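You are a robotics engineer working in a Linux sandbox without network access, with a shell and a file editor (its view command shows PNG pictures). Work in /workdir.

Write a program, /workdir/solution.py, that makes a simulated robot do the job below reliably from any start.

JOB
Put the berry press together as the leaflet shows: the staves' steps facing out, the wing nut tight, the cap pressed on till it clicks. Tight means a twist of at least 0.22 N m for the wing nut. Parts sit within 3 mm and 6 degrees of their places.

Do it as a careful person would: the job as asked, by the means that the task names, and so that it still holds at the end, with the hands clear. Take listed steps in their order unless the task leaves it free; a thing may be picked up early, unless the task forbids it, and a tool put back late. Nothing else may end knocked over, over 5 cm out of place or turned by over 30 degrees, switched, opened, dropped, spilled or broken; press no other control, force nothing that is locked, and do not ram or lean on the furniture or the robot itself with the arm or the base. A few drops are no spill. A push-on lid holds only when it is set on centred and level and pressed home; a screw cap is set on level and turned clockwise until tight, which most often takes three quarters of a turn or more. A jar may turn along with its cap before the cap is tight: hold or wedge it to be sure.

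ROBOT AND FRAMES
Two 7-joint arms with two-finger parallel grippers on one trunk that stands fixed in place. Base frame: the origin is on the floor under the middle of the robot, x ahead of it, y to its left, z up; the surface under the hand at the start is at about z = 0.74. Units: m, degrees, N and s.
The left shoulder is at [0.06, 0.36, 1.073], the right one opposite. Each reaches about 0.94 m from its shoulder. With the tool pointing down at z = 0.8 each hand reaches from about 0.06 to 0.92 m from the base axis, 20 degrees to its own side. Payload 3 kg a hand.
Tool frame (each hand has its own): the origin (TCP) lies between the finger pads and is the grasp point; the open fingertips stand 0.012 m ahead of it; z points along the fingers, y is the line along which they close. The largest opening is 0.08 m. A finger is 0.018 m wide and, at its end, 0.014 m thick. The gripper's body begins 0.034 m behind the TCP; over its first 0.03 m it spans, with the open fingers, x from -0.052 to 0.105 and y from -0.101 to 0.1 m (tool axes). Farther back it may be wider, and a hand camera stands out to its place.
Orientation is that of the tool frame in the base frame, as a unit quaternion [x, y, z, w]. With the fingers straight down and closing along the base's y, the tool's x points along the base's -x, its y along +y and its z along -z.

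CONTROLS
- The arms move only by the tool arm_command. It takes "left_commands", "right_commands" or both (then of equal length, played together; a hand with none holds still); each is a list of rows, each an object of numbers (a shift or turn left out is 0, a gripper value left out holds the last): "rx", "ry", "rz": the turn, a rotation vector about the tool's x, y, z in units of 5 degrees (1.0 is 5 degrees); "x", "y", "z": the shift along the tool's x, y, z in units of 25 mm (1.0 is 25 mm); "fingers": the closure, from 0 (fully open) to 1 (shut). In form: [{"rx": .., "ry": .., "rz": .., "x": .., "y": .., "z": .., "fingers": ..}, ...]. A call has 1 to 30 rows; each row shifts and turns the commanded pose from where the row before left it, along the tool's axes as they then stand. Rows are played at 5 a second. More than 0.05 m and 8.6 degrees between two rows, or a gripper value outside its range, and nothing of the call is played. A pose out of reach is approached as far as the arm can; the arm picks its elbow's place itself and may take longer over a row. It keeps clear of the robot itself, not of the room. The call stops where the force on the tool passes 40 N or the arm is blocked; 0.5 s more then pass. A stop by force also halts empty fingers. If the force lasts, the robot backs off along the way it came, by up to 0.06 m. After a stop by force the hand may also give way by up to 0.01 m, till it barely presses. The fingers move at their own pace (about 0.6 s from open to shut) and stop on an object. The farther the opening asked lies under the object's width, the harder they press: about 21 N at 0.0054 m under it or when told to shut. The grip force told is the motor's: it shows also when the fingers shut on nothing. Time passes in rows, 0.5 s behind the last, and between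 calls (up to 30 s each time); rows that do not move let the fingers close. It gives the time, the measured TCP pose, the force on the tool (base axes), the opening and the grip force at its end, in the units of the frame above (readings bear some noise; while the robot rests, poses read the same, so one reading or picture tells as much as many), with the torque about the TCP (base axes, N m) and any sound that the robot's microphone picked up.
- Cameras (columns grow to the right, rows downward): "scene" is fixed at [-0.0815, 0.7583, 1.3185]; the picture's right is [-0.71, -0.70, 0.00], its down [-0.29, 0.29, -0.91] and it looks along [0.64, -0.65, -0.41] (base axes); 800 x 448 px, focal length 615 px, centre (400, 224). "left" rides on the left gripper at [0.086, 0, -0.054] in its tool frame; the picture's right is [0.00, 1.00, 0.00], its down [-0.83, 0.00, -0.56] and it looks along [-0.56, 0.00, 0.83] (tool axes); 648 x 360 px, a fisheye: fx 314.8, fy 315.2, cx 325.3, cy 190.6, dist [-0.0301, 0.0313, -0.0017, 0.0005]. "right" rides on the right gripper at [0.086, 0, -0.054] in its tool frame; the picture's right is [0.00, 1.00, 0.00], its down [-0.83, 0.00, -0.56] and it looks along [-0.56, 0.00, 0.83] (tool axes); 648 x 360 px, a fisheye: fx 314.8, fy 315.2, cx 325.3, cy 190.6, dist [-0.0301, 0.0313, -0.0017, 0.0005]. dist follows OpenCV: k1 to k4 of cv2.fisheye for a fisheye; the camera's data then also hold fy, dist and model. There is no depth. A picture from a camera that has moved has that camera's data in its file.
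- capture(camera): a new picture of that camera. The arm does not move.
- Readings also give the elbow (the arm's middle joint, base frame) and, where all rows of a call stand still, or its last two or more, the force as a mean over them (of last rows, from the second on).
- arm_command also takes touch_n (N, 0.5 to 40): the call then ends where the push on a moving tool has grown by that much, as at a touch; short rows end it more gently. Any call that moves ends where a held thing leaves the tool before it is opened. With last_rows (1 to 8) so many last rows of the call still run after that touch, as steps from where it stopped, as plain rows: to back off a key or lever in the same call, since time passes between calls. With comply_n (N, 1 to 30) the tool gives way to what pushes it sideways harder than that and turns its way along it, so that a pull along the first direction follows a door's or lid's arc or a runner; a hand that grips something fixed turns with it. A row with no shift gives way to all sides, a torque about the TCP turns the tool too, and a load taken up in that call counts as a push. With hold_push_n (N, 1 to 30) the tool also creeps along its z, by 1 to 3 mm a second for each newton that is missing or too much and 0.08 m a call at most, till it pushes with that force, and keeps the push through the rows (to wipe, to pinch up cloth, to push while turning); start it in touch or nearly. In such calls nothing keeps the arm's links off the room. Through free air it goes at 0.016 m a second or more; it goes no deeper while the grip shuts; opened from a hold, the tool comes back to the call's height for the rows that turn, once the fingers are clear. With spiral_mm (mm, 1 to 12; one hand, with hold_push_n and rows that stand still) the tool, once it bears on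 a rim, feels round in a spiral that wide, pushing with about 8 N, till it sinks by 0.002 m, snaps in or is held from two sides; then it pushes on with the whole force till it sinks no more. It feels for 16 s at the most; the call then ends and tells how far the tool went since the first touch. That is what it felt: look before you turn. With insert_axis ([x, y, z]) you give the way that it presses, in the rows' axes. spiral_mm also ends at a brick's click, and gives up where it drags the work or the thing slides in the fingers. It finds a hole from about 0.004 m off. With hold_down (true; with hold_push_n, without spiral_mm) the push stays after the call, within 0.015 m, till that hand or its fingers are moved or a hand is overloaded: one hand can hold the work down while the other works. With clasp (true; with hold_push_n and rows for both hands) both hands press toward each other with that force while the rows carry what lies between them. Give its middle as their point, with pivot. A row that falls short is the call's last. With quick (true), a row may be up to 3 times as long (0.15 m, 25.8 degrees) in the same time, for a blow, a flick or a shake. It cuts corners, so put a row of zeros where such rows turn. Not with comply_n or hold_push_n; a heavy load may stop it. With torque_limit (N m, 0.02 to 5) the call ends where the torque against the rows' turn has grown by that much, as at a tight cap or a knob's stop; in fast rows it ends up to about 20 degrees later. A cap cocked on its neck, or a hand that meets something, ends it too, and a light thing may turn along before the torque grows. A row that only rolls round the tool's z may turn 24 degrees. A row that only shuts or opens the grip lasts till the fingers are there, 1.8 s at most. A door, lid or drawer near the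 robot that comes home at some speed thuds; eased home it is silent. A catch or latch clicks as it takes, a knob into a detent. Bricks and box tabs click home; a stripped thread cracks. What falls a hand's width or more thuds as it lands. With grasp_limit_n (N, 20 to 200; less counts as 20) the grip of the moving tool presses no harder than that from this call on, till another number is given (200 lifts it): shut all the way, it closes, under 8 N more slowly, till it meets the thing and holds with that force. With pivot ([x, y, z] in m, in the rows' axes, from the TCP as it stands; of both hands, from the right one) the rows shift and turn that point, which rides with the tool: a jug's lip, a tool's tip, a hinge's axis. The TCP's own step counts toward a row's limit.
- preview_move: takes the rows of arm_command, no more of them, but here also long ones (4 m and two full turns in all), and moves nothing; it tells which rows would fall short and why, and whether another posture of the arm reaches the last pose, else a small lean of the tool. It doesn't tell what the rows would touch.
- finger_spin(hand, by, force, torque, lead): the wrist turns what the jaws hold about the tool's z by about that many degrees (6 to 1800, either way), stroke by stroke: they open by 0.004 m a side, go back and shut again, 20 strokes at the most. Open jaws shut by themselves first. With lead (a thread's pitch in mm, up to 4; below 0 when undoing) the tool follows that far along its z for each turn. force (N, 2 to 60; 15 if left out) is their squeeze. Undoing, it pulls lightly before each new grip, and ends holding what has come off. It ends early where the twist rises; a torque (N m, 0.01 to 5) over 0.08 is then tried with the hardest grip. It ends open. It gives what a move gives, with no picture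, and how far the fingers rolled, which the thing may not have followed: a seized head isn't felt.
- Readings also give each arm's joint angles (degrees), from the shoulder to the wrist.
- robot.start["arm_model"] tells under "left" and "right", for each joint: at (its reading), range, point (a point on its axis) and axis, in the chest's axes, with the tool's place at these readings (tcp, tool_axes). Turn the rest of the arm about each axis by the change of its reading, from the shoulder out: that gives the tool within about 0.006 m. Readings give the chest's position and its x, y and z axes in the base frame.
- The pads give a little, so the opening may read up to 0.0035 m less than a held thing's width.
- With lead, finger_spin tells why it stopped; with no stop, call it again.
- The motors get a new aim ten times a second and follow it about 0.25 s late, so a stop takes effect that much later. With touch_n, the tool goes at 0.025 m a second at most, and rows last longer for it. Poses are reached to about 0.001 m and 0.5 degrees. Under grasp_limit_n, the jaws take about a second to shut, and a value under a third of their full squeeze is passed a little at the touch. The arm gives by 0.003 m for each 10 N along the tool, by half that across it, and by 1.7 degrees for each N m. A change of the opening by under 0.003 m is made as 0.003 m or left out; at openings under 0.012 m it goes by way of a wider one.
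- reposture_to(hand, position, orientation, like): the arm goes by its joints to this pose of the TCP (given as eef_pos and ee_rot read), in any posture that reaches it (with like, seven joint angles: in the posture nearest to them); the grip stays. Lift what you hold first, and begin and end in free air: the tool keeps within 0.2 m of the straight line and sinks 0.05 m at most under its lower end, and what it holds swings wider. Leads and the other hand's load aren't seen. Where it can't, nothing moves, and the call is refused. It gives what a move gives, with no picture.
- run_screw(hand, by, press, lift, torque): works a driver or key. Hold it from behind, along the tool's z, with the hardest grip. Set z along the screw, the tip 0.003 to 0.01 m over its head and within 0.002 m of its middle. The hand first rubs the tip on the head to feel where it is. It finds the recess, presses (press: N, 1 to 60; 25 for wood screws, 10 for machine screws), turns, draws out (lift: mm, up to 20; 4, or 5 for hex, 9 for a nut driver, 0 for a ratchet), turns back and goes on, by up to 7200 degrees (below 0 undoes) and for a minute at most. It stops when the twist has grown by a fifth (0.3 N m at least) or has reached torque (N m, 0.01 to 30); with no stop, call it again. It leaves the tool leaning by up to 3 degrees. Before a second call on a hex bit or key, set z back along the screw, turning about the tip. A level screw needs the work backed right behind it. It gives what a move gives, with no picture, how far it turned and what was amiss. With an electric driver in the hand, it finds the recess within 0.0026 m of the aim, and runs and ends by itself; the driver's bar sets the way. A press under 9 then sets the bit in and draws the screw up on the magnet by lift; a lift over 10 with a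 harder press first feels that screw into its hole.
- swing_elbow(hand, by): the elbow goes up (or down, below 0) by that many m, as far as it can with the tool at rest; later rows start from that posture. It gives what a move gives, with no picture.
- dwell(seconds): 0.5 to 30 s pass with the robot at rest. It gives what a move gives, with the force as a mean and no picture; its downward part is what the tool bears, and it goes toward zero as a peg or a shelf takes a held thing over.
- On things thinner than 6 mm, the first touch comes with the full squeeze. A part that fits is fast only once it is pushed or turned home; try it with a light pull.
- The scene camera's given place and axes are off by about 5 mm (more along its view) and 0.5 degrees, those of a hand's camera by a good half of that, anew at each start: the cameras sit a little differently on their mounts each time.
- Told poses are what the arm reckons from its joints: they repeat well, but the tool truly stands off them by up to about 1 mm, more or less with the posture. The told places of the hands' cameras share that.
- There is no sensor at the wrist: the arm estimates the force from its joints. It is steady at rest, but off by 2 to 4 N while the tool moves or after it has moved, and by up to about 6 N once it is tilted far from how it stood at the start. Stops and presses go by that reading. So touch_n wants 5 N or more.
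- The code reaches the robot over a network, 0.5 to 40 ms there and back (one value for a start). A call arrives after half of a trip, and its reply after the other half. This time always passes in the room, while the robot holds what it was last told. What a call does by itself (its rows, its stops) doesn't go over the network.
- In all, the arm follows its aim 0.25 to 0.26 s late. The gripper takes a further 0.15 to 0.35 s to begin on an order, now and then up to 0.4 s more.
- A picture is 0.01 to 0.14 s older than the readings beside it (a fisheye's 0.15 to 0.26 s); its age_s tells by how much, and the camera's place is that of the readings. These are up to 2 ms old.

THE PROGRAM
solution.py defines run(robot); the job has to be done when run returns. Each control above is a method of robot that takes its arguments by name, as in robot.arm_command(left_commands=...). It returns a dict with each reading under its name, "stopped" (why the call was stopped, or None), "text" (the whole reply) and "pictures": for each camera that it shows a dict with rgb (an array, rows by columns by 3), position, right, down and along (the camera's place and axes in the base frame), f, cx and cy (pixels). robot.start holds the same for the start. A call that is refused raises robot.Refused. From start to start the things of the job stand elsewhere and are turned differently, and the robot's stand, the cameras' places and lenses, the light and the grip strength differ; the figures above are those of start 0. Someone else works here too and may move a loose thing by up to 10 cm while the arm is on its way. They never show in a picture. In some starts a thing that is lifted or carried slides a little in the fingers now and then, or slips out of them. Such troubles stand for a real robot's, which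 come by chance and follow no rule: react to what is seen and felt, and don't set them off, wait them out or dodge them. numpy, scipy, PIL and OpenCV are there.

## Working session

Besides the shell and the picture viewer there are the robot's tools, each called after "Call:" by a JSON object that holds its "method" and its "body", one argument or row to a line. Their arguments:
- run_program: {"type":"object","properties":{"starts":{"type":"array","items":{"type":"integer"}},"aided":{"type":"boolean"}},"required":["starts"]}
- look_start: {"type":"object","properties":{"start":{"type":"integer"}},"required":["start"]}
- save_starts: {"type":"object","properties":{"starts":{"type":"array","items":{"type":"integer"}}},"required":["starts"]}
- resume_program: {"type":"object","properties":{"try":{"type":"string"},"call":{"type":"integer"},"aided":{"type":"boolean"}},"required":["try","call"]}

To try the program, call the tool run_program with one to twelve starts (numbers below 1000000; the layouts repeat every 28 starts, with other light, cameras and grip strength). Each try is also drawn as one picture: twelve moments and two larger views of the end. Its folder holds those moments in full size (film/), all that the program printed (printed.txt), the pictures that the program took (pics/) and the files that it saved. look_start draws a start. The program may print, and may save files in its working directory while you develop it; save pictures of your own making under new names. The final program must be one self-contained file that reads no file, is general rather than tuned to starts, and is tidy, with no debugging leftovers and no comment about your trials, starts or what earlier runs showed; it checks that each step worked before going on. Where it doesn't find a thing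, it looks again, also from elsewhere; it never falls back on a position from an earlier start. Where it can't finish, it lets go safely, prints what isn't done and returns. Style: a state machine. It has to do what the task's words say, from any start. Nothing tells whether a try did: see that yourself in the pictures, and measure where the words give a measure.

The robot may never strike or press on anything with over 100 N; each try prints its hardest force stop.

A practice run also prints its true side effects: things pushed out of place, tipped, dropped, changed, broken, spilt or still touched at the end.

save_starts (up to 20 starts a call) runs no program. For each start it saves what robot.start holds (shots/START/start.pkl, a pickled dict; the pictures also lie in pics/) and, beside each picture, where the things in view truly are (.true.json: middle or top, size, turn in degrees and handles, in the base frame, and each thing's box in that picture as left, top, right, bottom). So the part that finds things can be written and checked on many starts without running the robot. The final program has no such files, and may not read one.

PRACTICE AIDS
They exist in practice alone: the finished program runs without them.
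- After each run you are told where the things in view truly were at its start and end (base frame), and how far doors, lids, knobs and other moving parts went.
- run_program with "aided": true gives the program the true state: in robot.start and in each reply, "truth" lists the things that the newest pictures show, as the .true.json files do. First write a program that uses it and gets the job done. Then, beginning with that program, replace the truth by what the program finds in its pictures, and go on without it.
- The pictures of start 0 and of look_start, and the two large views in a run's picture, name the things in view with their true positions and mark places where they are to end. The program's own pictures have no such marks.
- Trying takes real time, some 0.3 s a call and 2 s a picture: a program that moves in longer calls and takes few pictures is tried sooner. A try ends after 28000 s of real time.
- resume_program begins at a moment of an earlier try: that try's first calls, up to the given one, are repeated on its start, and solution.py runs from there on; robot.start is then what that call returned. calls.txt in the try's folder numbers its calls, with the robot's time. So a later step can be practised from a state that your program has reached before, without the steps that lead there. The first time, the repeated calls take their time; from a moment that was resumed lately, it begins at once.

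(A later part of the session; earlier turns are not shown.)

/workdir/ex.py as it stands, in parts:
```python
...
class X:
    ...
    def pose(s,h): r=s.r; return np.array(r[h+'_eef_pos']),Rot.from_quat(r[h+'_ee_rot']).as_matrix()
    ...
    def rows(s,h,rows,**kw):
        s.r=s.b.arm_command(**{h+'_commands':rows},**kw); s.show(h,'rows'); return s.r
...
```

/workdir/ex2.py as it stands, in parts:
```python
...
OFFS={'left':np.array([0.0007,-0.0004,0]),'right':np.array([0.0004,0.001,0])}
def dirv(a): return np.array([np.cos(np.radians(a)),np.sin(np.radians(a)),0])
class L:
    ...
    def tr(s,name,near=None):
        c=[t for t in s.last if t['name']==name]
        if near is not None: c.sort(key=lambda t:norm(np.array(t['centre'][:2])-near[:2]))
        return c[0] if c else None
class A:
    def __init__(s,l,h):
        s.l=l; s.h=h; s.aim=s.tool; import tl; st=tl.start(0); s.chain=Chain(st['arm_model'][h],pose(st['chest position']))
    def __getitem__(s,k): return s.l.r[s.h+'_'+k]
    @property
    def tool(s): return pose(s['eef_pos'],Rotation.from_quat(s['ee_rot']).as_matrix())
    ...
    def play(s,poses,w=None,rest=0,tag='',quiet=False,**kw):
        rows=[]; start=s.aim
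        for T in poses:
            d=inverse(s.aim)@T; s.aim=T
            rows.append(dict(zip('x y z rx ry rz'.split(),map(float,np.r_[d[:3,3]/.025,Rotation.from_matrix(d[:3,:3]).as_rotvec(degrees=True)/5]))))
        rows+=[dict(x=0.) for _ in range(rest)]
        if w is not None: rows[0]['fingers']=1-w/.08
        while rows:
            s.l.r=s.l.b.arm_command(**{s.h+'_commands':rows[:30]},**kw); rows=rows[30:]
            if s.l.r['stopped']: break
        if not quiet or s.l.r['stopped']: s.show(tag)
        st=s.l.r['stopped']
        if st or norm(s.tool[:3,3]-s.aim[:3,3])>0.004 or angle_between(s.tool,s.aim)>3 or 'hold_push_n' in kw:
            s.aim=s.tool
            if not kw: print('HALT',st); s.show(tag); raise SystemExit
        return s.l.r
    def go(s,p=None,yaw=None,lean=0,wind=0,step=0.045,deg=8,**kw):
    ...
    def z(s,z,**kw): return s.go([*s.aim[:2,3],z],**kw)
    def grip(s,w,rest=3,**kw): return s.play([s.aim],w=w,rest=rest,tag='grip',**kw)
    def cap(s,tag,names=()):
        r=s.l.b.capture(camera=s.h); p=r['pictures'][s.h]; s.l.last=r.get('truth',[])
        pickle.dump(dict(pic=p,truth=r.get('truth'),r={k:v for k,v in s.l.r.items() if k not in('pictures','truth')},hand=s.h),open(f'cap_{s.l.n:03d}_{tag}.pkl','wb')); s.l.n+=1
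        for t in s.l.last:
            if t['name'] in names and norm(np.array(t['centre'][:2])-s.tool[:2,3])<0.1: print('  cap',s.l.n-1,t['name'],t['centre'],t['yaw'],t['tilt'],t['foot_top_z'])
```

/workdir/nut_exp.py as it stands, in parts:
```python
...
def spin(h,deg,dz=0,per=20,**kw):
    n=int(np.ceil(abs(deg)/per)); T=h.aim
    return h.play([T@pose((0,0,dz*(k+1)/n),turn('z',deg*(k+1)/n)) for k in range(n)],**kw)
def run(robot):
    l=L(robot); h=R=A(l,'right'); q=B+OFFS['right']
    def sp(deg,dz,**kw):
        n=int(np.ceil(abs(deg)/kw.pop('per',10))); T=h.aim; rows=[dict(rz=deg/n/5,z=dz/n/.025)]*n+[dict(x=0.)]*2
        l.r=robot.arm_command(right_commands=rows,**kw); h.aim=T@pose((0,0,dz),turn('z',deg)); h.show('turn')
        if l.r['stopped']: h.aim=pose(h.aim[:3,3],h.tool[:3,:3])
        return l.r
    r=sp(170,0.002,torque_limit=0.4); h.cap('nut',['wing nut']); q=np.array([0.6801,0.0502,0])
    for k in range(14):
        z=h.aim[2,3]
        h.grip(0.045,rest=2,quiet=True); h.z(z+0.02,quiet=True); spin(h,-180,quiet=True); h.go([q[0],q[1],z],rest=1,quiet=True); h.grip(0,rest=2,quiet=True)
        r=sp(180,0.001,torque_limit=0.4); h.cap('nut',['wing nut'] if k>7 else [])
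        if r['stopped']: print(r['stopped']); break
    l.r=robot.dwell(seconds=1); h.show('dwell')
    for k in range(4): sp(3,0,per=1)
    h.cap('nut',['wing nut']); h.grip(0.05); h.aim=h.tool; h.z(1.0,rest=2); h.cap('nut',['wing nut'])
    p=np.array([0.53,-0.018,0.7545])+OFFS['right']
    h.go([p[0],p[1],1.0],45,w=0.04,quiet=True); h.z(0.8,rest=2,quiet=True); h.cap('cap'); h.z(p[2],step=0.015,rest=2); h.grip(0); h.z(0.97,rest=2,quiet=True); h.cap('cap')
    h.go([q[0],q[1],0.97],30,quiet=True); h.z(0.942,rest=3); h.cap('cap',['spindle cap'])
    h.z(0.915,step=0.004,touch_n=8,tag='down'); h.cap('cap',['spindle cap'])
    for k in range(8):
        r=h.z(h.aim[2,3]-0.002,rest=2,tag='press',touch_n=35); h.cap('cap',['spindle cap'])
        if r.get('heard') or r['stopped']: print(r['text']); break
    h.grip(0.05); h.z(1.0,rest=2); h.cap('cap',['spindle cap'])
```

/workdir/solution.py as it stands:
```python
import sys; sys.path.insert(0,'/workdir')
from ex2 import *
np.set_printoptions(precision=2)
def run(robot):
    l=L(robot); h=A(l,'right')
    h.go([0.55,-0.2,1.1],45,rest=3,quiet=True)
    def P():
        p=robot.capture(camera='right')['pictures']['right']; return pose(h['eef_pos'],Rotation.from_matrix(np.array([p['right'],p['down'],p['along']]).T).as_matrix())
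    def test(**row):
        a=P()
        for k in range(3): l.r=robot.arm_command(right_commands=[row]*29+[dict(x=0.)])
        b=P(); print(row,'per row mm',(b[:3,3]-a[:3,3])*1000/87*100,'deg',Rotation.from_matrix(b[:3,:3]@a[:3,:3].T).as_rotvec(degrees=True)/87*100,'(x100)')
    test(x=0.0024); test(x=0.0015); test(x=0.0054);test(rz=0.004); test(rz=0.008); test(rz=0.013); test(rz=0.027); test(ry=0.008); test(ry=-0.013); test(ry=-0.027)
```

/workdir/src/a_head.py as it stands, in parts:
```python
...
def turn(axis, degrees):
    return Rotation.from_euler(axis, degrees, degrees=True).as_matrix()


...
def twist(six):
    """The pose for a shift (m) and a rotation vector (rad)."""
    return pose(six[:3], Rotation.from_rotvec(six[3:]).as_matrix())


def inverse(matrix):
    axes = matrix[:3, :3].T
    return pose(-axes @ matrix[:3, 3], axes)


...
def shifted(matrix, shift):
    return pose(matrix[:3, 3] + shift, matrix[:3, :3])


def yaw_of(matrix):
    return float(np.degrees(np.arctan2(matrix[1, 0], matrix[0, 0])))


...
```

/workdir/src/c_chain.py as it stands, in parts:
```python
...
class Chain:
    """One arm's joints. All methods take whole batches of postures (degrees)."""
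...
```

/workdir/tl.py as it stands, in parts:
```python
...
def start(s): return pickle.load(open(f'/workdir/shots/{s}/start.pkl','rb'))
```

```bash
cd /workdir; python - <<'E'
s=open('ex2.py').read()
s=s.replace("""d=inverse(s.aim)@T; s.aim=T
            rows.append(dict(zip('x y z rx ry rz'.split(),map(float,np.r_[d[:3,3]/.025,Rotation.from_matrix(d[:3,:3]).as_rotvec(degrees=True)/5]))))""","""d=inverse(s.aim)@T; sh=d[:3,3].round(4); rv=Rotation.from_matrix(d[:3,:3]).as_rotvec(degrees=True).round(2); s.aim=s.aim@twist(np.r_[sh,np.radians(rv)])
            rows.append(dict(zip('x y z rx ry rz'.split(),map(float,np.r_[sh/.025,rv/5]))))""")
s=s.replace("            s.aim=s.tool\n","            s.aim=pose(s.aim[:3,3],s.tool[:3,:3]) if 'torque_limit' in kw else s.tool\n")
open('ex2.py','w').write(s)
s=open('nut_exp.py').read()
a=s.index("    def sp("); b=s.index("    r=sp(170")
s=s[:a]+"    def sp(deg,dz,per=10,**kw): return spin(h,deg,dz,per,rest=2,tag='turn',**kw)\n"+s[b:]
s=s.replace("z+0.02","z+0.025").replace("0.6801,0.0502","0.6801,0.0497")
open('solution.py','w').write(s)
E
```

```text
(no output)
```

Call:
{"method": "resume_program", "body": {
  "try": "011_start0",
  "call": 272,
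  "aided": true
}}

```text
start 0: the program ran to its end; ended at 516 s after 124 calls; force stops 0; side effects: none; picture: runs/017_start0/film.png
truly, at the start (base frame, m): socket ring middle [0.56, -0.305, 0.752], turned -166.0 degrees; oak stave middle [0.667, 0.504, 0.787], turned -9.0 degrees; oak stave middle [0.522, 0.37, 0.787], turned 137.0 degrees; oak stave middle [0.607, 0.316, 0.787], turned -87.0 degrees; oak stave middle [0.44, 0.362, 0.787], turned 178.0 degrees; oak stave middle [0.762, 0.141, 0.787], turned 115.0 degrees; oak stave middle [0.82, 0.226, 0.787], turned -51.0 degrees; oak stave middle [0.558, 0.087, 0.787], turned -135.0 degrees; oak stave middle [0.833, 0.298, 0.787], turned 135.0 degrees; top hoop middle [0.756, -0.132, 0.749], turned -64.0 degrees; pressing plate middle [0.616, 0.23, 0.766], turned -90.0 degrees; spacer block middle [0.483, 0.221, 0.752], turned -73.0 degrees; spacer block middle [0.621, 0.408, 0.752], turned 150.0 degrees; thrust washer middle [0.772, -0.328, 0.744], turned -21.0 degrees; wing nut middle [0.826, -0.42, 0.75], turned -157.0 degrees; spindle cap middle [0.53, -0.018, 0.749], turned -145.0 degrees
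truly, at the end (base frame, m): socket ring middle [0.68, 0.049, 0.787], turned 180.0 degrees; oak stave middle [0.735, 0.049, 0.826], turned 0.0 degrees; oak stave middle [0.68, -0.006, 0.827], turned -90.0 degrees; oak stave middle [0.641, 0.01, 0.827], turned -135.0 degrees; oak stave middle [0.719, 0.089, 0.827], turned 45.0 degrees; oak stave middle [0.68, 0.105, 0.827], turned 90.0 degrees; oak stave middle [0.719, 0.01, 0.827], turned -45.0 degrees; oak stave middle [0.624, 0.049, 0.827], turned 180.0 degrees; oak stave middle [0.641, 0.088, 0.826], turned 135.0 degrees; top hoop middle [0.681, 0.051, 0.861], turned -90.0 degrees; pressing plate middle [0.681, 0.049, 0.809], turned -90.0 degrees; spacer block middle [0.68, 0.05, 0.847], turned -73.0 degrees; spacer block middle [0.68, 0.051, 0.871], turned 150.0 degrees; thrust washer middle [0.68, 0.05, 0.887], turned -17.0 degrees; wing nut middle [0.68, 0.05, 0.901], turned -73.0 degrees; spindle cap middle [0.68, 0.05, 0.924], turned -144.0 degrees
.7] T [0.03, -0.05, -0.02] op 0.0212 20.4 J [ 47  44 -20  74  15  64  -4] 
  cap 17 spindle cap [0.68, 0.049, 0.936] -161.0 0 [0.927, 0.945]
down 503.5 ose now lies on the row's line, as far along as the tool got [679.9  49.7 929.9] e [-0.2  0.  14.9] [-0.3 -0.1  0.1] F [0.2, -0.1, 1.5] T [0.12, -0.06, 0.03] op 0.0212 20.5 J [ 47  45 -19  74  15  63  -4] 
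  cap 18 spindle cap [0.68, 0.05, 0.924] -161.0 0 [0.915, 0.933]
press 504.7  [680.   49.8 929.8] e [0.1 0.1 1.9] [ 0.1  0.1 -0. ] F [-0.7, -0.6, 4.7] T [0.13, -0.04, 0.04] op 0.0212 21.1 J [ 47  45 -19  74  15  63  -4] 
  cap 19 spindle cap [0.68, 0.05, 0.924] -161.0 0 [0.915, 0.933]
press 505.8  [680.   49.9 929.8] e [0.1 0.2 3.9] [0.1 0.  0. ] F [-1.9, -1.4, 8.1] T [0.11, -0.02, 0.04] op 0.0212 20.9 J [ 47  45 -19  74  15  63  -4] 
  cap 20 spindle cap [0.68, 0.05, 0.924] -161.0 0 [0.915, 0.933]
press 507.0  [680.   50.  929.8] e [0.1 0.3 5.9] [ 0.3 -0.1  0. ] F [-3.3, -2.4, 11.3] T [0.1, -0.01, 0.04] op 0.0212 20.5 J [ 47  45 -19  74  15  63  -4] 
  cap 21 spindle cap [0.68, 0.05, 0.924] -161.0 0 [0.915, 0.933]
press 508.2  [680.   49.9 929.7] e [-0.  -0.1  1.9] [ 0.  -0.1  0. ] F [-1.8, -1.4, 14.1] T [0.1, 0.01, 0.05] op 0.0212 21.2 J [ 47  45 -19  74  15  63  -4] 
  cap 22 spindle cap [0.68, 0.05, 0.924] -161.0 0 [0.914, 0.933]
press 509.3  [680.1  50.1 929.6] e [0.1 0.1 3.8] [ 0.  -0.1  0. ] F [-5.3, -3.9, 17.5] T [0.09, 0.01, 0.05] op 0.0212 21.1 J [ 47  45 -19  74  15  63  -4] 
  cap 23 spindle cap [0.681, 0.05, 0.924] -161.0 0 [0.914, 0.933]
press 510.5  [680.2  50.1 929.2] e [0.2 0.1 5.4] [ 0.1 -0.3  0. ] F [-3.6, -2.5, 19.9] T [0.1, 0.0, 0.05] op 0.0209 20.8 J [ 47  45 -19  74  15  62  -4] 
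  cap 24 spindle cap [0.681, 0.05, 0.923] -161.0 0 [0.914, 0.933]
press 511.7  [680.2  50.1 929.2] e [-0. -0.  2.] [0. 0. 0.] F [-4.6, -3.1, 22.2] T [0.1, 0.01, 0.04] op 0.0209 21.4 J [ 47  45 -19  74  15  62  -4] 
  cap 25 spindle cap [0.681, 0.05, 0.923] -161.0 0 [0.914, 0.933]
press 512.8  [680.2  50.1 929. ] e [-0.  -0.   3.8] [ 0.  -0.1  0. ] F [-5.5, -3.8, 25.3] T [0.08, 0.01, 0.06] op 0.0209 21.5 J [ 47  45 -19  74  15  62  -4] 
  cap 26 spindle cap [0.681, 0.05, 0.923] -161.0 0 [0.914, 0.933]
grip 515.8  [680.   50.  929.4] e [-0.2 -0.1  4.2] [ 0.  -0.1  0. ] F [-0.3, -0.3, 0.7] T [0.14, -0.04, 0.06] op 0.0499 0.0 J [ 47  45 -19  75  15  62  -4] 
HALT None
grip 515.8  [680.   50.  929.4] e [0. 0. 0.] [0. 0. 0.] F [-0.3, -0.3, 0.7] T [0.14, -0.04, 0.06] op 0.0499 0.0 J [ 47  45 -19  75  15  62  -4]
```

```bash
cd /workdir; cut -c1-250 runs/017_start0/printed.txt | grep -v -E "^(left|right|chest)" | head -50
```

```text
turn 339.4  [680.2  49.4 918.3] e [ 0.5 -1.4  1.4] [-0.1  0.1  0.1] F [-0.4, -6.2, 2.5] T [0.07, 0.04, 0.03] op 0.0317 21.0 J [ 51  48 -25  74  21  63  84] 
  cap 0 wing nut [0.68, 0.05, 0.911] 119.0 0 [0.901, 0.921]
turn 351.8  [679.7  50.5 915.7] e [-0.4  0.8 -0.2] [ 0.1  0.1 -0. ] F [-2.6, 0.0, -0.3] T [0.19, 0.04, -0.04] op 0.0317 20.9 J [ 52  48 -26  74  22  63  83] 
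turn 363.3  [680.   49.8 914.8] e [-0.1  0.1 -0.1] [0.1 0.1 0.2] F [1.4, 0.9, -0.9] T [-0.01, 0.06, -0.05] op 0.0317 21.1 J [ 52  48 -27  74  22  63  83] 
turn 374.6  [680.   49.8 913.5] e [-0.1  0.1 -0.4] [ 0.1 -0.2  0.3] F [0.7, -0.1, -0.8] T [0.12, 0.07, 0.0] op 0.0317 20.8 J [ 52  48 -27  75  23  62  82] 
turn 386.5  [680.   50.1 913.1] e [-0.1  0.4  0.2] [0.  0.  0.2] F [-0.8, -0.5, 0.7] T [0.03, -0.17, 0.01] op 0.0317 20.8 J [ 54  49 -29  74  24  63  82] 
turn 398.1  [679.9  50.1 911.7] e [-0.2  0.4 -0.2] [ 0.3 -0.   0.4] F [-1.4, 0.6, -0.7] T [-0.04, -0.21, -0.02] op 0.0317 21.1 J [ 54  49 -30  74  25  63  81] 
turn 411.4  [679.6  50.1 911.2] e [-0.5  0.4  0.3] [-0.1 -0.1  0.1] F [-1.8, 0.3, -0.8] T [0.18, 0.05, 0.09] op 0.0317 20.5 J [ 55  49 -31  74  26  63  81] 
turn 424.5  [679.9  50.2 910.1] e [-0.2  0.5  0.2] [ 0.2 -0.1  0.2] F [-2.9, 0.4, -1.4] T [0.13, -0.03, 0.08] op 0.0317 21.1 J [ 55  50 -32  74  27  63  81] 
turn 435.9  [679.9  50.1 908.6] e [-0.2  0.4 -0.3] [0.1 0.1 0.1] F [0.9, 0.8, -0.7] T [0.08, 0.23, -0.06] op 0.0317 20.7 J [ 55  50 -32  74  27  63  81] 
turn 447.4  [679.9  50.1 907.8] e [-0.2  0.4 -0.1] [0.  0.  0.2] F [-1.6, 0.0, 2.3] T [0.17, -0.26, -0.03] op 0.0317 20.4 J [ 56  51 -34  74  28  64  80] 
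  cap 9 wing nut [0.68, 0.05, 0.903] -61.0 0 [0.893, 0.913]
turn 458.9  [680.   50.1 906.8] e [-0.1  0.4 -0.1] [0.2 0.  0.2] F [0.5, 0.6, -0.3] T [-0.04, 0.22, 0.11] op 0.0317 20.7 J [ 56  51 -33  74  28  64  80] 
  cap 10 wing nut [0.68, 0.05, 0.902] 119.0 0 [0.892, 0.912]
turn 470.8  [680.1  50.  906.2] e [-0.   0.3  0.3] [0.  0.  0.2] F [2.1, -1.0, -1.5] T [0.16, 0.04, 0.0] op 0.0317 20.8 J [ 57  51 -35  74  30  64  79] 
  cap 11 wing nut [0.68, 0.05, 0.901] -61.0 0 [0.891, 0.911]
turn 479.5 the amount asked; the commanded pose is now the measured one [680.1  50.2 905.7] e [-0.   0.5  0.8] [  0.1  -0.2 152.7] F [-0.2, 0.0, 0.9] T [0.04, 0.23, -0.06] op 0.0308 19.2 J [ 41  46 -11  75   9  60 -63] 
  cap 12 wing nut [0.68, 0.05, 0.901] -73.0 0 [0.891, 0.911]
stopped in row 4 (right hand): the torque grew by the amount asked; the commanded pose is now the measured one
dwell 481.0  [679.9  50.3 905.8] e [-0.2  0.6  0.9] [0. 0. 0.] F [1.1, 0.7, 0.3] T [0.02, 0.38, -0.07] op 0.0308 19.0 J [ 41  46 -11  75   9  60 -64] 
turn 482.5  [680.   50.4 905.8] e [-0.1  0.7  0.9] [-0.  -0.   0.6] F [2.1, 0.9, 0.9] T [0.05, -0.11, 0.12] op 0.0311 19.4 J [ 41  46 -11  75   9  60 -61] 
turn 484.0  [680.   50.5 905.8] e [-0.1  0.8  0.9] [-0.  -0.   0.7] F [2.2, 1.0, 1.4] T [0.12, -0.07, 0.18] op 0.0313 20.7 J [ 42  46 -12  75  10  60 -58] 
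turn 485.5  [680.   50.3 905.7] e [-0.1  0.6  0.8] [-0.  -0.   0.4] F [0.5, -0.7, 2.5] T [0.1, 0.28, 0.32] op 0.0315 19.8 J [ 42  46 -12  75  10  60 -55] 
turn 487.0  [680.   50.4 905.7] e [-0.1  0.7  0.8] [-0.2 -0.   0.5] F [3.1, -0.1, 0.6] T [0.12, 0.26, 0.09] op 0.0317 20.3 J [ 42  46 -12  75  10  60 -53] 
  cap 13 wing nut [0.68, 0.05, 0.901] -73.0 0 [0.891, 0.911]
grip 488.6  [680.1  50.4 905.7] e [-0.   0.7  0.8] [-0.  -0.   0.1] F [1.9, -0.2, 0.5] T [0.08, 0.18, 0.02] op 0.0497 0.0 J [ 42  46 -12  75  10  60 -52] 
 490.1  [ 679.7   50.6 1000. ] e [-0.4  0.2 -0. ] [0. 0. 0.] F [1.3, -0.2, -0.8] T [0.1, 0.02, 0.02] op 0.0497 0.1 J [ 42  41 -12  70   9  70 -51] 
  cap 14 wing nut [0.68, 0.05, 0.901] -73.0 0 [0.891, 0.911]
 495.5  [530.2 -18.3 755.2] e [-0.2 -1.3  0.7] [-0.2  0.1  0. ] F [-0.4, 0.2, -1.2] T [-0.03, -0.08, 0.01] op 0.0398 0.1 J [ 49  38 -12 117  17  26 -20] 
grip 497.2  [530.2 -18.3 755.2] e [-0.2 -1.3  0.7] [-0.2  0.1  0. ] F [-0.5, 0.2, -1.1] T [0.0, -0.1, 0.01] op 0.0212 20.9 J [ 49  38 -12 117  17  26 -20] 
 501.9  [679.5  49.4 942. ] e [-0.6 -0.3 -0. ] [-0.3 -0.1  0. ] F [-0.8, 0.0, 0.7] T [0.03, -0.05, -0.02] op 0.0212 20.4 J [ 47  44 -20  74  15  64  -4] 
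  cap 17 spindle cap [0.68, 0.049, 0.936] -161.0 0 [0.927, 0.945]
down 503.5 ose now lies on the row's line, as far along as the tool got [679.9  49.7 929.9] e [-0.2  0.  14.9] [-0.3 -0.1  0.1] F [0.2, -0.1, 1.5] T [0.12, -0.06, 0.03] op 0.0212 20.5 J [ 47  45 -19  74  15  63  -4] 
  cap 18 spindle cap [0.68, 0.05, 0.924] -161.0 0 [0.915, 0.933]
press 504.7  [680.   49.8 929.8] e [0.1 0.1 1.9] [ 0.1  0.1 -0. ] F [-0.7, -0.6, 4.7] T [0.13, -0.04, 0.04] op 0.0212 21.1 J [ 47  45 -19  74  15  63  -4] 
  cap 19 spindle cap [0.68, 0.05, 0.924] -161.0 0 [0.915, 0.933]
press 505.8  [680.   49.9 929.8] e [0.1 0.2 3.9] [0.1 0.  0. ] F [-1.9, -1.4, 8.1] T [0.11, -0.02, 0.04] op 0.0212 20.9 J [ 47  45 -19  74  15  63  -4] 
  cap 20 spindle cap [0.68, 0.05, 0.924] -161.0 0 [0.915, 0.933]
press 507.0  [680.   50.  929.8] e [0.1 0.3 5.9] [ 0.3 -0.1  0. ] F [-3.3, -2.4, 11.3] T [0.1, -0.01, 0.04] op 0.0212 20.5 J [ 47  45 -19  74  15  63  -4] 
  cap 21 spindle cap [0.68, 0.05, 0.924] -161.0 0 [0.915, 0.933]
press 508.2  [680.   49.9 929.7] e [-0.  -0.1  1.9] [ 0.  -0.1  0. ] F [-1.8, -1.4, 14.1] T [0.1, 0.01, 0.05] op 0.0212 21.2 J [ 47  45 -19  74  15  63  -4] 
  cap 22 spindle cap [0.68, 0.05, 0.924] -161.0 0 [0.914, 0.933]
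press 509.3  [680.1  50.1 929.6] e [0.1 0.1 3.8] [ 0.  -0.1  0. ] F [-5.3, -3.9, 17.5] T [0.09, 0.01, 0.05] op 0.0212 21.1 J [ 47  45 -19  74  15  63  -4] 
  cap 23 spindle cap [0.681, 0.05, 0.924] -161.0 0 [0.914, 0.933]
press 510.5  [680.2  50.1 929.2] e [0.2 0.1 5.4] [ 0.1 -0.3  0. ] F [-3.6, -2.5, 19.9] T [0.1, 0.0, 0.05] op 0.0209 20.8 J [ 47  45 -19  74  15  62  -4] 
  cap 24 spindle cap [0.681, 0.05, 0.923] -161.0 0 [0.914, 0.933]
press 511.7  [680.2  50.1 929.2] e [-0. -0.  2.] [0. 0. 0.] F [-4.6, -3.1, 22.2] T [0.1, 0.01, 0.04] op 0.0209 21.4 J [ 47  45 -19  74  15  62  -4] 
  cap 25 spindle cap [0.681, 0.05, 0.923] -161.0 0 [0.914, 0.933]
press 512.8  [680.2  50.1 929. ] e [-0.  -0.   3.8] [ 0.  -0.1  0. ] F [-5.5, -3.8, 25.3] T [0.08, 0.01, 0.06] op 0.0209 21.5 J [ 47  45 -19  74  15  62  -4] 
  cap 26 spindle cap [0.681, 0.05, 0.923] -161.0 0 [0.914, 0.933]
```

```bash
cd /workdir; cat > solution.py <<'E'
import sys; sys.path.insert(0,'/workdir')
from ex2 import *
def spin(h,deg,dz=0,per=20,**kw):
    n=int(np.ceil(abs(deg)/per)); T=h.aim
    return h.play([T@pose((0,0,dz*(k+1)/n),turn('z',deg*(k+1)/n)) for k in range(n)],**kw)
def run(robot):
    l=L(robot); h=R=A(l,'right'); q=np.array([0.6801,0.0499,0])
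    h.aim=shifted(h.aim,[0,0,-0.004])
    h.z(0.98,rest=2,quiet=True); h.aim=h.tool
    h.go([q[0],q[1],0.9065+0.06],107,w=0.05,rest=2,quiet=True); h.z(0.9065,rest=2); h.grip(0)
    for lim in (0.5,0.5,0.5,0.6,0.6,0.8,1.0):
        r=spin(h,60,per=2,torque_limit=lim,tag=f'lim {lim}'); h.cap('nut',['wing nut'])
        if r.get('heard'): break
    h.grip(0.06); h.aim=h.tool; h.z(0.97,rest=2,quiet=True); h.grip(0,quiet=True); h.cap('cap',['spindle cap'])
    h.go([q[0],q[1],0.95],rest=2,quiet=True); h.z(0.935,touch_n=8,step=0.003,tag='touch')
    for k in range(12):
        aim=shifted(h.aim,[0,0,-0.002]); r=h.play([aim],rest=2,tag='press',touch_n=40); h.aim=aim
        if r.get('heard') or r['stopped']: print([x for x in r['text'].split('\n') if not x.startswith(('left','chest','right'))]); break
    h.cap('cap',['spindle cap'])
    l.r=robot.arm_command(right_commands=[dict(z=-1.5)]*2+[dict(x=0)]*2); h.cap('cap',['spindle cap'])
E
tail -1 runs/017_start0/calls.txt
```

```text
396 515.8 s arm_command
```

Call:
{"method": "resume_program", "body": {
  "try": "017_start0",
  "call": 396,
  "aided": true
}}

```text
start 0: the program ran to its end; ended at 502 s after 1 calls; force stops 1, the hardest at 40 N; side effects: none; picture: runs/018_start0/film.png
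truly, at the start (base frame, m): socket ring middle [0.56, -0.305, 0.752], turned -166.0 degrees; oak stave middle [0.667, 0.504, 0.787], turned -9.0 degrees; oak stave middle [0.522, 0.37, 0.787], turned 137.0 degrees; oak stave middle [0.607, 0.316, 0.787], turned -87.0 degrees; oak stave middle [0.44, 0.362, 0.787], turned 178.0 degrees; oak stave middle [0.762, 0.141, 0.787], turned 115.0 degrees; oak stave middle [0.82, 0.226, 0.787], turned -51.0 degrees; oak stave middle [0.558, 0.087, 0.787], turned -135.0 degrees; oak stave middle [0.833, 0.298, 0.787], turned 135.0 degrees; top hoop middle [0.756, -0.132, 0.749], turned -64.0 degrees; pressing plate middle [0.616, 0.23, 0.766], turned -90.0 degrees; spacer block middle [0.483, 0.221, 0.752], turned -73.0 degrees; spacer block middle [0.621, 0.408, 0.752], turned 150.0 degrees; thrust washer middle [0.772, -0.328, 0.744], turned -21.0 degrees; wing nut middle [0.826, -0.42, 0.75], turned -157.0 degrees; spindle cap middle [0.53, -0.018, 0.749], turned -145.0 degrees
truly, at the end (base frame, m): socket ring middle [0.702, 0.072, 0.798], turned 140.0 degrees; oak stave middle [0.726, 0.077, 0.83], turned -121.0 degrees; oak stave middle [0.669, 0.029, 0.836], turned -130.0 degrees; oak stave middle [0.644, 0.066, 0.836], turned -175.0 degrees; oak stave middle [0.754, 0.073, 0.841], turned 5.0 degrees; oak stave middle [0.737, 0.115, 0.841], turned 50.0 degrees; oak stave middle [0.706, 0.016, 0.836], turned -85.0 degrees; oak stave middle [0.658, 0.106, 0.838], turned 140.0 degrees; oak stave middle [0.696, 0.126, 0.84], turned 95.0 degrees; top hoop middle [0.713, 0.046, 0.85], turned -151.0 degrees; pressing plate middle [0.594, 0.295, 0.768], turned 166.0 degrees; spacer block middle [0.483, 0.221, 0.752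], turned -73.0 degrees; spacer block middle [0.621, 0.408, 0.752], turned 150.0 degrees; thrust washer middle [0.783, -0.329, 0.744], turned -12.0 degrees; wing nut middle [0.826, -0.42, 0.75], turned -157.0 degrees; spindle cap middle [0.53, -0.018, 0.749], turned -145.0 degrees
HALT None
 502.1  [ 723.3   47.7 1011.2] e [0. 0. 0.] [0. 0. 0.] F [0.6, -1.0, 0.4] T [0.23, -0.06, 0.02] op 0.0499 0.0 J [  28   78   89    6  -87  102 -193]
```

```bash
cd /workdir; cut -c1-250 runs/018_start0/printed.txt | grep -v -E "^(left|right|chest)" | head -22
```

```text
HALT None
 502.1  [ 723.3   47.7 1011.2] e [0. 0. 0.] [0. 0. 0.] F [0.6, -1.0, 0.4] T [0.23, -0.06, 0.02] op 0.0499 0.0 J [  28   78   89    6  -87  102 -193] 
```

```bash
cd /workdir; cat > solution.py <<'E'
import sys; sys.path.insert(0,'/workdir')
from ex2 import *
def spin(h,deg,dz=0,per=20,**kw):
    n=int(np.ceil(abs(deg)/per)); T=h.aim
    return h.play([T@pose((0,0,dz*(k+1)/n),turn('z',deg*(k+1)/n)) for k in range(n)],**kw)
def run(robot):
    l=L(robot); h=R=A(l,'right'); q=np.array([0.6801,0.0499,0])
    r=spin(h,180,0.002,per=20,torque_limit=0.4,quiet=True,rest=1)
    for k in range(14):
        z=h.aim[2,3]
        h.grip(0.045,rest=2,quiet=True); h.z(z+0.025,quiet=True); spin(h,-180,quiet=True); h.go([q[0],q[1],z],rest=1,quiet=True); h.grip(0,rest=2,quiet=True)
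        r=spin(h,180,0.001,per=15,torque_limit=0.4,quiet=True,rest=1)
        if r['stopped']: break
    h.cap('nut',['wing nut'])
    for lim in (0.5,0.5,0.5,0.6,0.6,0.8,1.0,1.5):
        r=spin(h,60,per=2,torque_limit=lim,tag=f'lim {lim}'); h.cap('nut',['wing nut'])
        if r.get('heard') or h['joint angles'][6]>60: break
    h.aim=h.tool; h.grip(0.06); h.z(1.0,rest=2,quiet=True); h.cap('nut',['wing nut'])
    p=np.array([0.53,-0.018,0.7545])+OFFS['right']
    h.go([p[0],p[1],1.0],45,w=0.04,quiet=True); h.z(p[2],step=0.02,rest=2,quiet=True); h.grip(0,quiet=True); h.z(0.97,quiet=True)
    h.go([q[0],q[1],0.97],30,quiet=True); h.z(0.942,rest=3,quiet=True)
    h.z(0.915,step=0.004,touch_n=8,tag='down'); h.grip(0.05,quiet=True); h.z(0.955,quiet=True); h.grip(0,quiet=True); h.cap('cap',['spindle cap'])
    h.z(0.935,touch_n=8,step=0.003,tag='touch')
    for k in range(14):
        aim=shifted(h.aim,[0,0,-0.002]); r=h.play([aim],rest=2,tag='press',touch_n=40); h.aim=aim
        if r.get('heard') or r['stopped']: print([x for x in r['text'].split('\n') if not x.startswith(('left','chest','right'))]); break
    h.cap('cap',['spindle cap'])
    l.r=robot.arm_command(right_commands=[dict(z=-1.5)]*2+[dict(x=0)]*2); h.cap('cap',['spindle cap'])
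E
```

```text
(no output)
```

Call:
{"method": "resume_program", "body": {
  "try": "011_start0",
  "call": 272,
  "aided": true
}}

```text
start 0: the program ran to its end; ended at 503 s after 117 calls; force stops 0; side effects: none; picture: runs/019_start0/film.png
truly, at the start (base frame, m): socket ring middle [0.56, -0.305, 0.752], turned -166.0 degrees; oak stave middle [0.667, 0.504, 0.787], turned -9.0 degrees; oak stave middle [0.522, 0.37, 0.787], turned 137.0 degrees; oak stave middle [0.607, 0.316, 0.787], turned -87.0 degrees; oak stave middle [0.44, 0.362, 0.787], turned 178.0 degrees; oak stave middle [0.762, 0.141, 0.787], turned 115.0 degrees; oak stave middle [0.82, 0.226, 0.787], turned -51.0 degrees; oak stave middle [0.558, 0.087, 0.787], turned -135.0 degrees; oak stave middle [0.833, 0.298, 0.787], turned 135.0 degrees; top hoop middle [0.756, -0.132, 0.749], turned -64.0 degrees; pressing plate middle [0.616, 0.23, 0.766], turned -90.0 degrees; spacer block middle [0.483, 0.221, 0.752], turned -73.0 degrees; spacer block middle [0.621, 0.408, 0.752], turned 150.0 degrees; thrust washer middle [0.772, -0.328, 0.744], turned -21.0 degrees; wing nut middle [0.826, -0.42, 0.75], turned -157.0 degrees; spindle cap middle [0.53, -0.018, 0.749], turned -145.0 degrees
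truly, at the end (base frame, m): socket ring middle [0.68, 0.049, 0.787], turned 180.0 degrees; oak stave middle [0.735, 0.049, 0.826], turned 0.0 degrees; oak stave middle [0.68, -0.006, 0.827], turned -90.0 degrees; oak stave middle [0.641, 0.01, 0.827], turned -135.0 degrees; oak stave middle [0.719, 0.089, 0.827], turned 45.0 degrees; oak stave middle [0.68, 0.105, 0.827], turned 90.0 degrees; oak stave middle [0.719, 0.01, 0.827], turned -45.0 degrees; oak stave middle [0.624, 0.049, 0.827], turned 180.0 degrees; oak stave middle [0.641, 0.088, 0.826], turned 135.0 degrees; top hoop middle [0.681, 0.051, 0.861], turned -90.0 degrees; pressing plate middle [0.681, 0.049, 0.809], turned -90.0 degrees; spacer block middle [0.68, 0.05, 0.847], turned -73.0 degrees; spacer block middle [0.68, 0.051, 0.871], turned 150.0 degrees; thrust washer middle [0.68, 0.05, 0.887], turned -17.0 degrees; wing nut middle [0.68, 0.05, 0.901], turned -86.0 degrees; spindle cap middle [0.68, 0.05, 0.922], turned -161.0 degrees
sked; the commanded pose is now the measured one [680.1  50.  905.6] e [-0.   0.1  0.7] [-0.1 -0.  56.9] F [0.7, -0.8, 0.5] T [0.2, 0.16, 0.15] op 0.0313 20.7 J [ 40  46 -10  75   8  60 -17] 
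  cap 8 wing nut [0.68, 0.05, 0.901] -86.0 0 [0.891, 0.911]
grip 471.7  [680.   50.  905.6] e [-0.1  0.   0. ] [0. 0. 0.] F [0.9, -0.9, 0.4] T [0.19, 0.14, -0.05] op 0.0603 0.1 J [ 40  46 -10  75   8  60 -17] 
  cap 9 wing nut [0.68, 0.05, 0.901] -86.0 0 [0.891, 0.911]
down 486.2 ose now lies on the row's line, as far along as the tool got [680.6  50.4 929.5] e [ 0.5  0.5 14.5] [ 0.   0.4 -0.2] F [0.6, 0.8, 1.8] T [-0.05, 0.06, -0.01] op 0.0209 21.1 J [ 41  45 -11  74   9  63  -1] 
  cap 10 spindle cap [0.68, 0.05, 0.924] -161.0 0 [0.915, 0.933]
touch 492.1 ose now lies on the row's line, as far along as the tool got [679.8  49.9 944.9] e [-0.8 -0.5  9.9] [ 0.  -0.1 -0. ] F [1.8, 0.8, 0.5] T [0.05, 0.17, 0.09] op 0.0 15.1 J [ 41  43 -11  73   8  64   0] 
press 493.2  [679.9  50.  944.9] e [0.1 0.1 2. ] [ 0.  -0.1 -0. ] F [1.6, 0.5, 3.4] T [0.04, 0.15, 0.1] op 0.0 14.8 J [ 41  43 -11  74   8  64   0] 
press 494.4  [680.3  50.3 944.8] e [0.5 0.4 3.9] [ 0.2 -0.2 -0. ] F [1.4, 0.4, 6.4] T [0.04, 0.17, 0.11] op 0.0 14.6 J [ 41  43 -11  73   8  64   0] 
press 495.5  [680.3  50.2 944.8] e [0.5 0.3 5.9] [ 0.2 -0.3 -0. ] F [1.7, 0.9, 9.2] T [0.05, 0.15, 0.1] op 0.0 14.7 J [ 41  43 -11  74   8  64   0] 
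press 496.6  [680.8  50.1 944.7] e [1.  0.2 7.8] [ 0.2 -0.3 -0. ] F [1.1, 0.3, 12.2] T [0.03, 0.19, 0.09] op 0.0 14.9 J [ 41  43 -11  74   8  64   0] 
press 497.7  [680.9  50.1 944.7] e [1.1 0.2 9.8] [ 0.2 -0.3 -0. ] F [0.0, -0.3, 15.3] T [0.02, 0.22, 0.09] op 0.0 15.1 J [ 41  43 -11  74   8  64   0] 
press 498.8  [680.8  50.3 944.6] e [ 1.   0.4 11.7] [ 0.2 -0.4 -0.1] F [0.0, -1.8, 18.5] T [-0.01, 0.23, 0.12] op 0.0 14.8 J [ 41  43 -11  74   8  64   0] 
press 499.9  [681.   50.2 944.6] e [ 1.2  0.3 13.7] [ 0.3 -0.4 -0. ] F [-2.1, -1.9, 21.7] T [-0.01, 0.27, 0.11] op 0.0 14.9 J [ 41  43 -11  74   8  64   0] 
press 501.0  [680.9  50.3 944.5] e [ 1.1  0.4 15.6] [ 0.2 -0.4 -0.1] F [-2.2, -3.2, 24.8] T [-0.06, 0.28, 0.1] op 0.0 14.9 J [ 41  43 -11  74   8  63   0] 
press 502.1  [680.4  49.7 943.4] e [ 0.6 -0.2 16.5] [ 0.2 -0.3 -0. ] F [-5.5, -3.6, 26.9] T [-0.15, 0.43, 0.07] op 0.0 14.9 J [ 41  43 -11  74   8  63   0] snap
['clock: 502.1', 'heard: snap']
  cap 11 spindle cap [0.68, 0.05, 0.922] -161.0 1 [0.913, 0.932]
  cap 12 spindle cap [0.68, 0.05, 0.922] -161.0 0 [0.913, 0.931]
```

```bash
cd /workdir; cut -c1-250 runs/019_start0/printed.txt | grep -v -E "^(left|right|chest)" | head -26
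```

```text
 461.5 the amount asked; the commanded pose is now the measured one [680.2  50.4 905.6] e [0.1 0.5 0.7] [ -0.   -0.3 126.2] F [-0.6, -0.9, 0.0] T [0.27, 0.04, -0.06] op 0.0308 21.1 J [ 40  46  -9  75   8  59 -26] 
  cap 0 wing nut [0.68, 0.05, 0.901] -79.0 0 [0.891, 0.911]
lim 0.5 462.6 the amount asked; the commanded pose is now the measured one [680.1  50.2 905.6] e [-0.   0.3  0.7] [-0.2 -0.2 58.2] F [-1.9, -2.2, -0.2] T [0.19, -0.27, 0.07] op 0.0311 21.1 J [ 40  46  -9  75   8  59 -25] 
  cap 1 wing nut [0.68, 0.05, 0.901] -79.0 0 [0.891, 0.911]
lim 0.5 463.5 the amount asked; the commanded pose is now the measured one [680.   50.1 905.6] e [-0.1  0.2  0.7] [-0.2 -0.2 59.3] F [-1.2, -0.8, -0.5] T [0.2, -0.27, -0.03] op 0.0311 21.4 J [ 40  46  -9  75   8  59 -24] 
  cap 2 wing nut [0.68, 0.05, 0.901] -80.0 0 [0.891, 0.911]
lim 0.5 464.5 the amount asked; the commanded pose is now the measured one [680.   50.  905.6] e [-0.1  0.1  0.7] [-0.2 -0.1 59.2] F [-1.4, -0.5, 0.8] T [0.24, -0.16, 0.03] op 0.0311 20.8 J [ 40  46  -9  75   8  59 -23] 
  cap 3 wing nut [0.68, 0.05, 0.901] -81.0 0 [0.891, 0.911]
lim 0.6 465.5 the amount asked; the commanded pose is now the measured one [680.   50.1 905.6] e [-0.1  0.2  0.7] [-0.1 -0.3 59.2] F [-0.8, -0.4, 0.0] T [0.22, -0.2, -0.02] op 0.0311 21.4 J [ 40  46  -9  75   8  59 -22] 
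  cap 4 wing nut [0.68, 0.05, 0.901] -81.0 0 [0.891, 0.911]
lim 0.6 466.4 the amount asked; the commanded pose is now the measured one [680.   50.  905.6] e [-0.1  0.1  0.7] [-0.2 -0.2 59.4] F [-0.5, -0.9, 0.0] T [0.03, -0.1, 0.06] op 0.0311 21.2 J [ 40  46  -9  75   8  60 -22] 
  cap 5 wing nut [0.68, 0.05, 0.901] -81.0 0 [0.891, 0.911]
lim 0.8 467.4 the amount asked; the commanded pose is now the measured one [680.   50.  905.6] e [-0.1  0.1  0.7] [-0.3 -0.1 59.5] F [-0.1, -0.9, 0.2] T [0.22, 0.03, -0.05] op 0.0311 20.7 J [ 40  46  -9  75   8  60 -21] 
  cap 6 wing nut [0.68, 0.05, 0.901] -82.0 0 [0.891, 0.911]
lim 1.0 468.5 the amount asked; the commanded pose is now the measured one [680.   49.9 905.6] e [-0.1  0.   0.7] [-0.1 -0.1 59. ] F [-0.3, -1.6, -0.1] T [0.1, 0.04, -0.06] op 0.0311 20.8 J [ 40  46  -9  75   8  60 -20] 
  cap 7 wing nut [0.68, 0.05, 0.901] -83.0 0 [0.891, 0.911]
lim 1.5 470.0 the amount asked; the commanded pose is now the measured one [680.1  50.  905.6] e [-0.   0.1  0.7] [-0.1 -0.  56.9] F [0.7, -0.8, 0.5] T [0.2, 0.16, 0.15] op 0.0313 20.7 J [ 40  46 -10  75   8  60 -17] 
  cap 8 wing nut [0.68, 0.05, 0.901] -86.0 0 [0.891, 0.911]
grip 471.7  [680.   50.  905.6] e [-0.1  0.   0. ] [0. 0. 0.] F [0.9, -0.9, 0.4] T [0.19, 0.14, -0.05] op 0.0603 0.1 J [ 40  46 -10  75   8  60 -17] 
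  cap 9 wing nut [0.68, 0.05, 0.901] -86.0 0 [0.891, 0.911]
down 486.2 ose now lies on the row's line, as far along as the tool got [680.6  50.4 929.5] e [ 0.5  0.5 14.5] [ 0.   0.4 -0.2] F [0.6, 0.8, 1.8] T [-0.05, 0.06, -0.01] op 0.0209 21.1 J [ 41  45 -11  74   9  63  -1] 
  cap 10 spindle cap [0.68, 0.05, 0.924] -161.0 0 [0.915, 0.933]
touch 492.1 ose now lies on the row's line, as far along as the tool got [679.8  49.9 944.9] e [-0.8 -0.5  9.9] [ 0.  -0.1 -0. ] F [1.8, 0.8, 0.5] T [0.05, 0.17, 0.09] op 0.0 15.1 J [ 41  43 -11  73   8  64   0] 
press 493.2  [679.9  50.  944.9] e [0.1 0.1 2. ] [ 0.  -0.1 -0. ] F [1.6, 0.5, 3.4] T [0.04, 0.15, 0.1] op 0.0 14.8 J [ 41  43 -11  74   8  64   0] 
press 494.4  [680.3  50.3 944.8] e [0.5 0.4 3.9] [ 0.2 -0.2 -0. ] F [1.4, 0.4, 6.4] T [0.04, 0.17, 0.11] op 0.0 14.6 J [ 41  43 -11  73   8  64   0] 
press 495.5  [680.3  50.2 944.8] e [0.5 0.3 5.9] [ 0.2 -0.3 -0. ] F [1.7, 0.9, 9.2] T [0.05, 0.15, 0.1] op 0.0 14.7 J [ 41  43 -11  74   8  64   0] 
```

```bash
cd /workdir; cat > solution.py <<'E'
import sys; sys.path.insert(0,'/workdir')
from ex2 import *
def spin(h,deg,dz=0,per=20,**kw):
    n=int(np.ceil(abs(deg)/per)); T=h.aim
    return h.play([T@pose((0,0,dz*(k+1)/n),turn('z',deg*(k+1)/n)) for k in range(n)],**kw)
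def run(robot):
    l=L(robot); h=R=A(l,'right'); q=np.array([0.6801,0.0499,0])
    r=spin(h,180,0.002,per=20,torque_limit=0.4,quiet=True,rest=1)
    z=h.aim[2,3]+0.002; h.grip(0.08,rest=2,quiet=True); spin(h,-270,quiet=True); h.go([q[0],q[1],z],rest=1,quiet=True)
    for k in range(14):
        h.grip(0,rest=2,quiet=True)
        r=spin(h,180,0.001,per=20 if k<9 else 6,torque_limit=0.3,quiet=k>1,rest=1)
        if r['stopped']: break
        h.grip(0.08,rest=2,quiet=True); spin(h,-180,rest=1,quiet=True)
    for k in range(24):
        spin(h,1.5,per=2,rest=2,quiet=True); h.cap('nut'); r=l.r
        print(k,'hand',round(yaw_of(h.tool),1),'aim',round(yaw_of(h.aim),1),'Tz',h['torque'][2],'op',h['opening'],h['grasp_force'],'nut',l.tr('wing nut')['yaw'],r.get('heard',''))
        if r.get('heard'): break
    h.aim=h.tool; h.grip(0.08); h.z(1.0,rest=2,quiet=True); h.cap('nut',['wing nut'])
E
```

```text
(no output)
```

Call:
{"method": "resume_program", "body": {
  "try": "011_start0",
  "call": 272,
  "aided": true
}}

```text
start 0: the program ran to its end; ended at 468 s after 88 calls; force stops 0; side effects: berry nut is still touched; picture: runs/020_start0/film.png
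truly, at the start (base frame, m): socket ring middle [0.56, -0.305, 0.752], turned -166.0 degrees; oak stave middle [0.667, 0.504, 0.787], turned -9.0 degrees; oak stave middle [0.522, 0.37, 0.787], turned 137.0 degrees; oak stave middle [0.607, 0.316, 0.787], turned -87.0 degrees; oak stave middle [0.44, 0.362, 0.787], turned 178.0 degrees; oak stave middle [0.762, 0.141, 0.787], turned 115.0 degrees; oak stave middle [0.82, 0.226, 0.787], turned -51.0 degrees; oak stave middle [0.558, 0.087, 0.787], turned -135.0 degrees; oak stave middle [0.833, 0.298, 0.787], turned 135.0 degrees; top hoop middle [0.756, -0.132, 0.749], turned -64.0 degrees; pressing plate middle [0.616, 0.23, 0.766], turned -90.0 degrees; spacer block middle [0.483, 0.221, 0.752], turned -73.0 degrees; spacer block middle [0.621, 0.408, 0.752], turned 150.0 degrees; thrust washer middle [0.772, -0.328, 0.744], turned -21.0 degrees; wing nut middle [0.826, -0.42, 0.75], turned -157.0 degrees; spindle cap middle [0.53, -0.018, 0.749], turned -145.0 degrees
truly, at the end (base frame, m): socket ring middle [0.68, 0.049, 0.787], turned 180.0 degrees; oak stave middle [0.735, 0.049, 0.826], turned 0.0 degrees; oak stave middle [0.68, -0.006, 0.827], turned -90.0 degrees; oak stave middle [0.641, 0.01, 0.827], turned -135.0 degrees; oak stave middle [0.719, 0.089, 0.827], turned 45.0 degrees; oak stave middle [0.68, 0.105, 0.827], turned 90.0 degrees; oak stave middle [0.719, 0.01, 0.827], turned -45.0 degrees; oak stave middle [0.624, 0.049, 0.827], turned 180.0 degrees; oak stave middle [0.641, 0.088, 0.826], turned 135.0 degrees; top hoop middle [0.681, 0.051, 0.861], turned -90.0 degrees; pressing plate middle [0.681, 0.049, 0.809], turned -90.0 degrees; spacer block middle [0.68, 0.05, 0.847],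 turned -73.0 degrees; spacer block middle [0.68, 0.051, 0.871], turned 150.0 degrees; thrust washer middle [0.68, 0.05, 0.887], turned -18.0 degrees; wing nut middle [0.68, 0.05, 0.901], turned -73.0 degrees; spindle cap middle [0.53, -0.018, 0.749], turned -145.0 degrees
 349.4  [679.1  49.7 918.1] e [-1.  -0.2  0.2] [ 0.1  0.  -0.2] F [-2.8, -3.6, -1.3] T [0.13, -0.04, -0.01] op 0.0679 21.5 J [ 41  45 -10  75   9  61  10] 
 357.7  [679.1  49.6 917.6] e [-1.  -0.3  0.7] [ 0.2  0.  -0.1] F [-3.2, -2.1, 2.1] T [0.01, 0.05, 0.04] op 0.0679 20.8 J [ 40  45 -10  75   8  61  10] 
 444.4 the amount asked; the commanded pose is now the measured one [679.6  49.8 907.8] e [-0.5 -0.1 -0.1] [-0.   0.2  1.1] F [0.4, -0.3, -0.4] T [-0.35, -0.28, -0.32] op 0.0681 21.2 J [39 45 -8 75  7 60  9] 
0 hand -159.5 aim -160.6 Tz 0.39 op 0.0681 21.4 nut -74.0 
1 hand -161.1 aim -162.1 Tz 0.34 op 0.0681 20.5 nut -74.0 
2 hand -162.3 aim -163.6 Tz 0.35 op 0.0679 20.7 nut -74.0 
3 hand -164.0 aim -165.1 Tz 0.55 op 0.0679 20.7 nut -74.0 
4 hand -165.5 aim -166.6 Tz 0.55 op 0.0679 20.5 nut -76.0 
5 hand -166.7 aim -168.1 Tz 0.56 op 0.0679 20.9 nut -77.0 
6 hand -168.1 aim -169.6 Tz 0.53 op 0.0679 20.4 nut -78.0 
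7 hand -169.4 aim -171.1 Tz 0.75 op 0.0679 20.9 nut -78.0 
8 hand -171.1 aim -172.6 Tz 0.73 op 0.0681 20.7 nut -78.0 
9 hand -172.7 aim -174.1 Tz 0.75 op 0.0681 21.2 nut -79.0 
10 hand -174.3 aim -175.6 Tz 0.44 op 0.0681 21.2 nut -79.0 
11 hand -175.8 aim -177.1 Tz 0.38 op 0.0681 21.7 nut -79.0 
12 hand -177.4 aim -178.6 Tz 0.55 op 0.0681 21.3 nut -79.0 
13 hand -178.9 aim 179.9 Tz 0.11 op 0.0681 21.0 nut -79.0 
14 hand 179.5 aim 178.4 Tz 0.01 op 0.0679 20.4 nut -79.0 
15 hand 177.6 aim 176.9 Tz -0.02 op 0.0676 20.3 nut -79.0 
16 hand 176.6 aim 175.4 Tz 0.36 op 0.0674 20.3 nut -79.0 
17 hand 175.0 aim 173.9 Tz 0.15 op 0.0672 19.2 nut -79.0 
18 hand 173.3 aim 172.4 Tz 0.24 op 0.0669 18.5 nut -79.0 
19 hand 171.6 aim 170.9 Tz 0.08 op 0.0665 17.5 nut -79.0 
 468.1 ng left the tool; the commanded pose is now the measured one [676.   58.8 907.6] e [-4.1  8.9 -0.3] [ 0.4 -0.  -0. ] F [-1.2, 1.9, 0.4] T [0.24, -0.14, -0.03] op 0.0476 21.0 J [ 43  46 -13  74  11  60  40] 
HALT stopped in row 3 (right hand): the held thing left the tool; the commanded pose is now the measured one
 468.1 ng left the tool; the commanded pose is now the measured one [676.   58.8 907.6] e [0. 0. 0.] [0. 0. 0.] F [-1.2, 1.9, 0.4] T [0.24, -0.14, -0.03] op 0.0476 21.0 J [ 43  46 -13  74  11  60  40]
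```

```bash
cd /workdir; cat > solution.py <<'E'
import sys,time; sys.path.insert(0,'/workdir')
from ex2 import *
def run(robot):
    t=time.time(); l=L(robot)
    arms={h:A(l,h) for h in('left','right')}
    for h,sg in(('left',1),('right',-1)):
        a=arms[h]; a.chain=Chain(robot.start['arm_model'][h],pose(robot.start['chest position']))
        a.go([0.36,sg*0.42,1.12],0,0,quiet=True)
    for h,sg in(('left',1),('right',-1)):
        a=arms[h]
        for x,y,yaw,lean in[(0.42,0.42,0,15),(0.62,0.44,0,10),(0.76,0.36,-40,0),(0.62,0.22,0,10),(0.44,0.14,0,15)]:
            a.go([x,sg*y,1.04],sg*yaw,lean,rest=2,quiet=True); a.cap('survey')
        for yaw,lean,z in[(40,0,0.99),(-30,20,1.0),(-100,0,1.03),(-170,0,0.99)]:
            a.go(B*[1,1,0]-dirv(sg*yaw)*(0.05 if not lean else 0.0)+UP*z,sg*yaw,lean,rest=3,quiet=True); a.cap('base')
        a.go([0.36,sg*0.42,1.12],0,0,quiet=True)
    print('real',time.time()-t)
E
```

```text
(no output)
```

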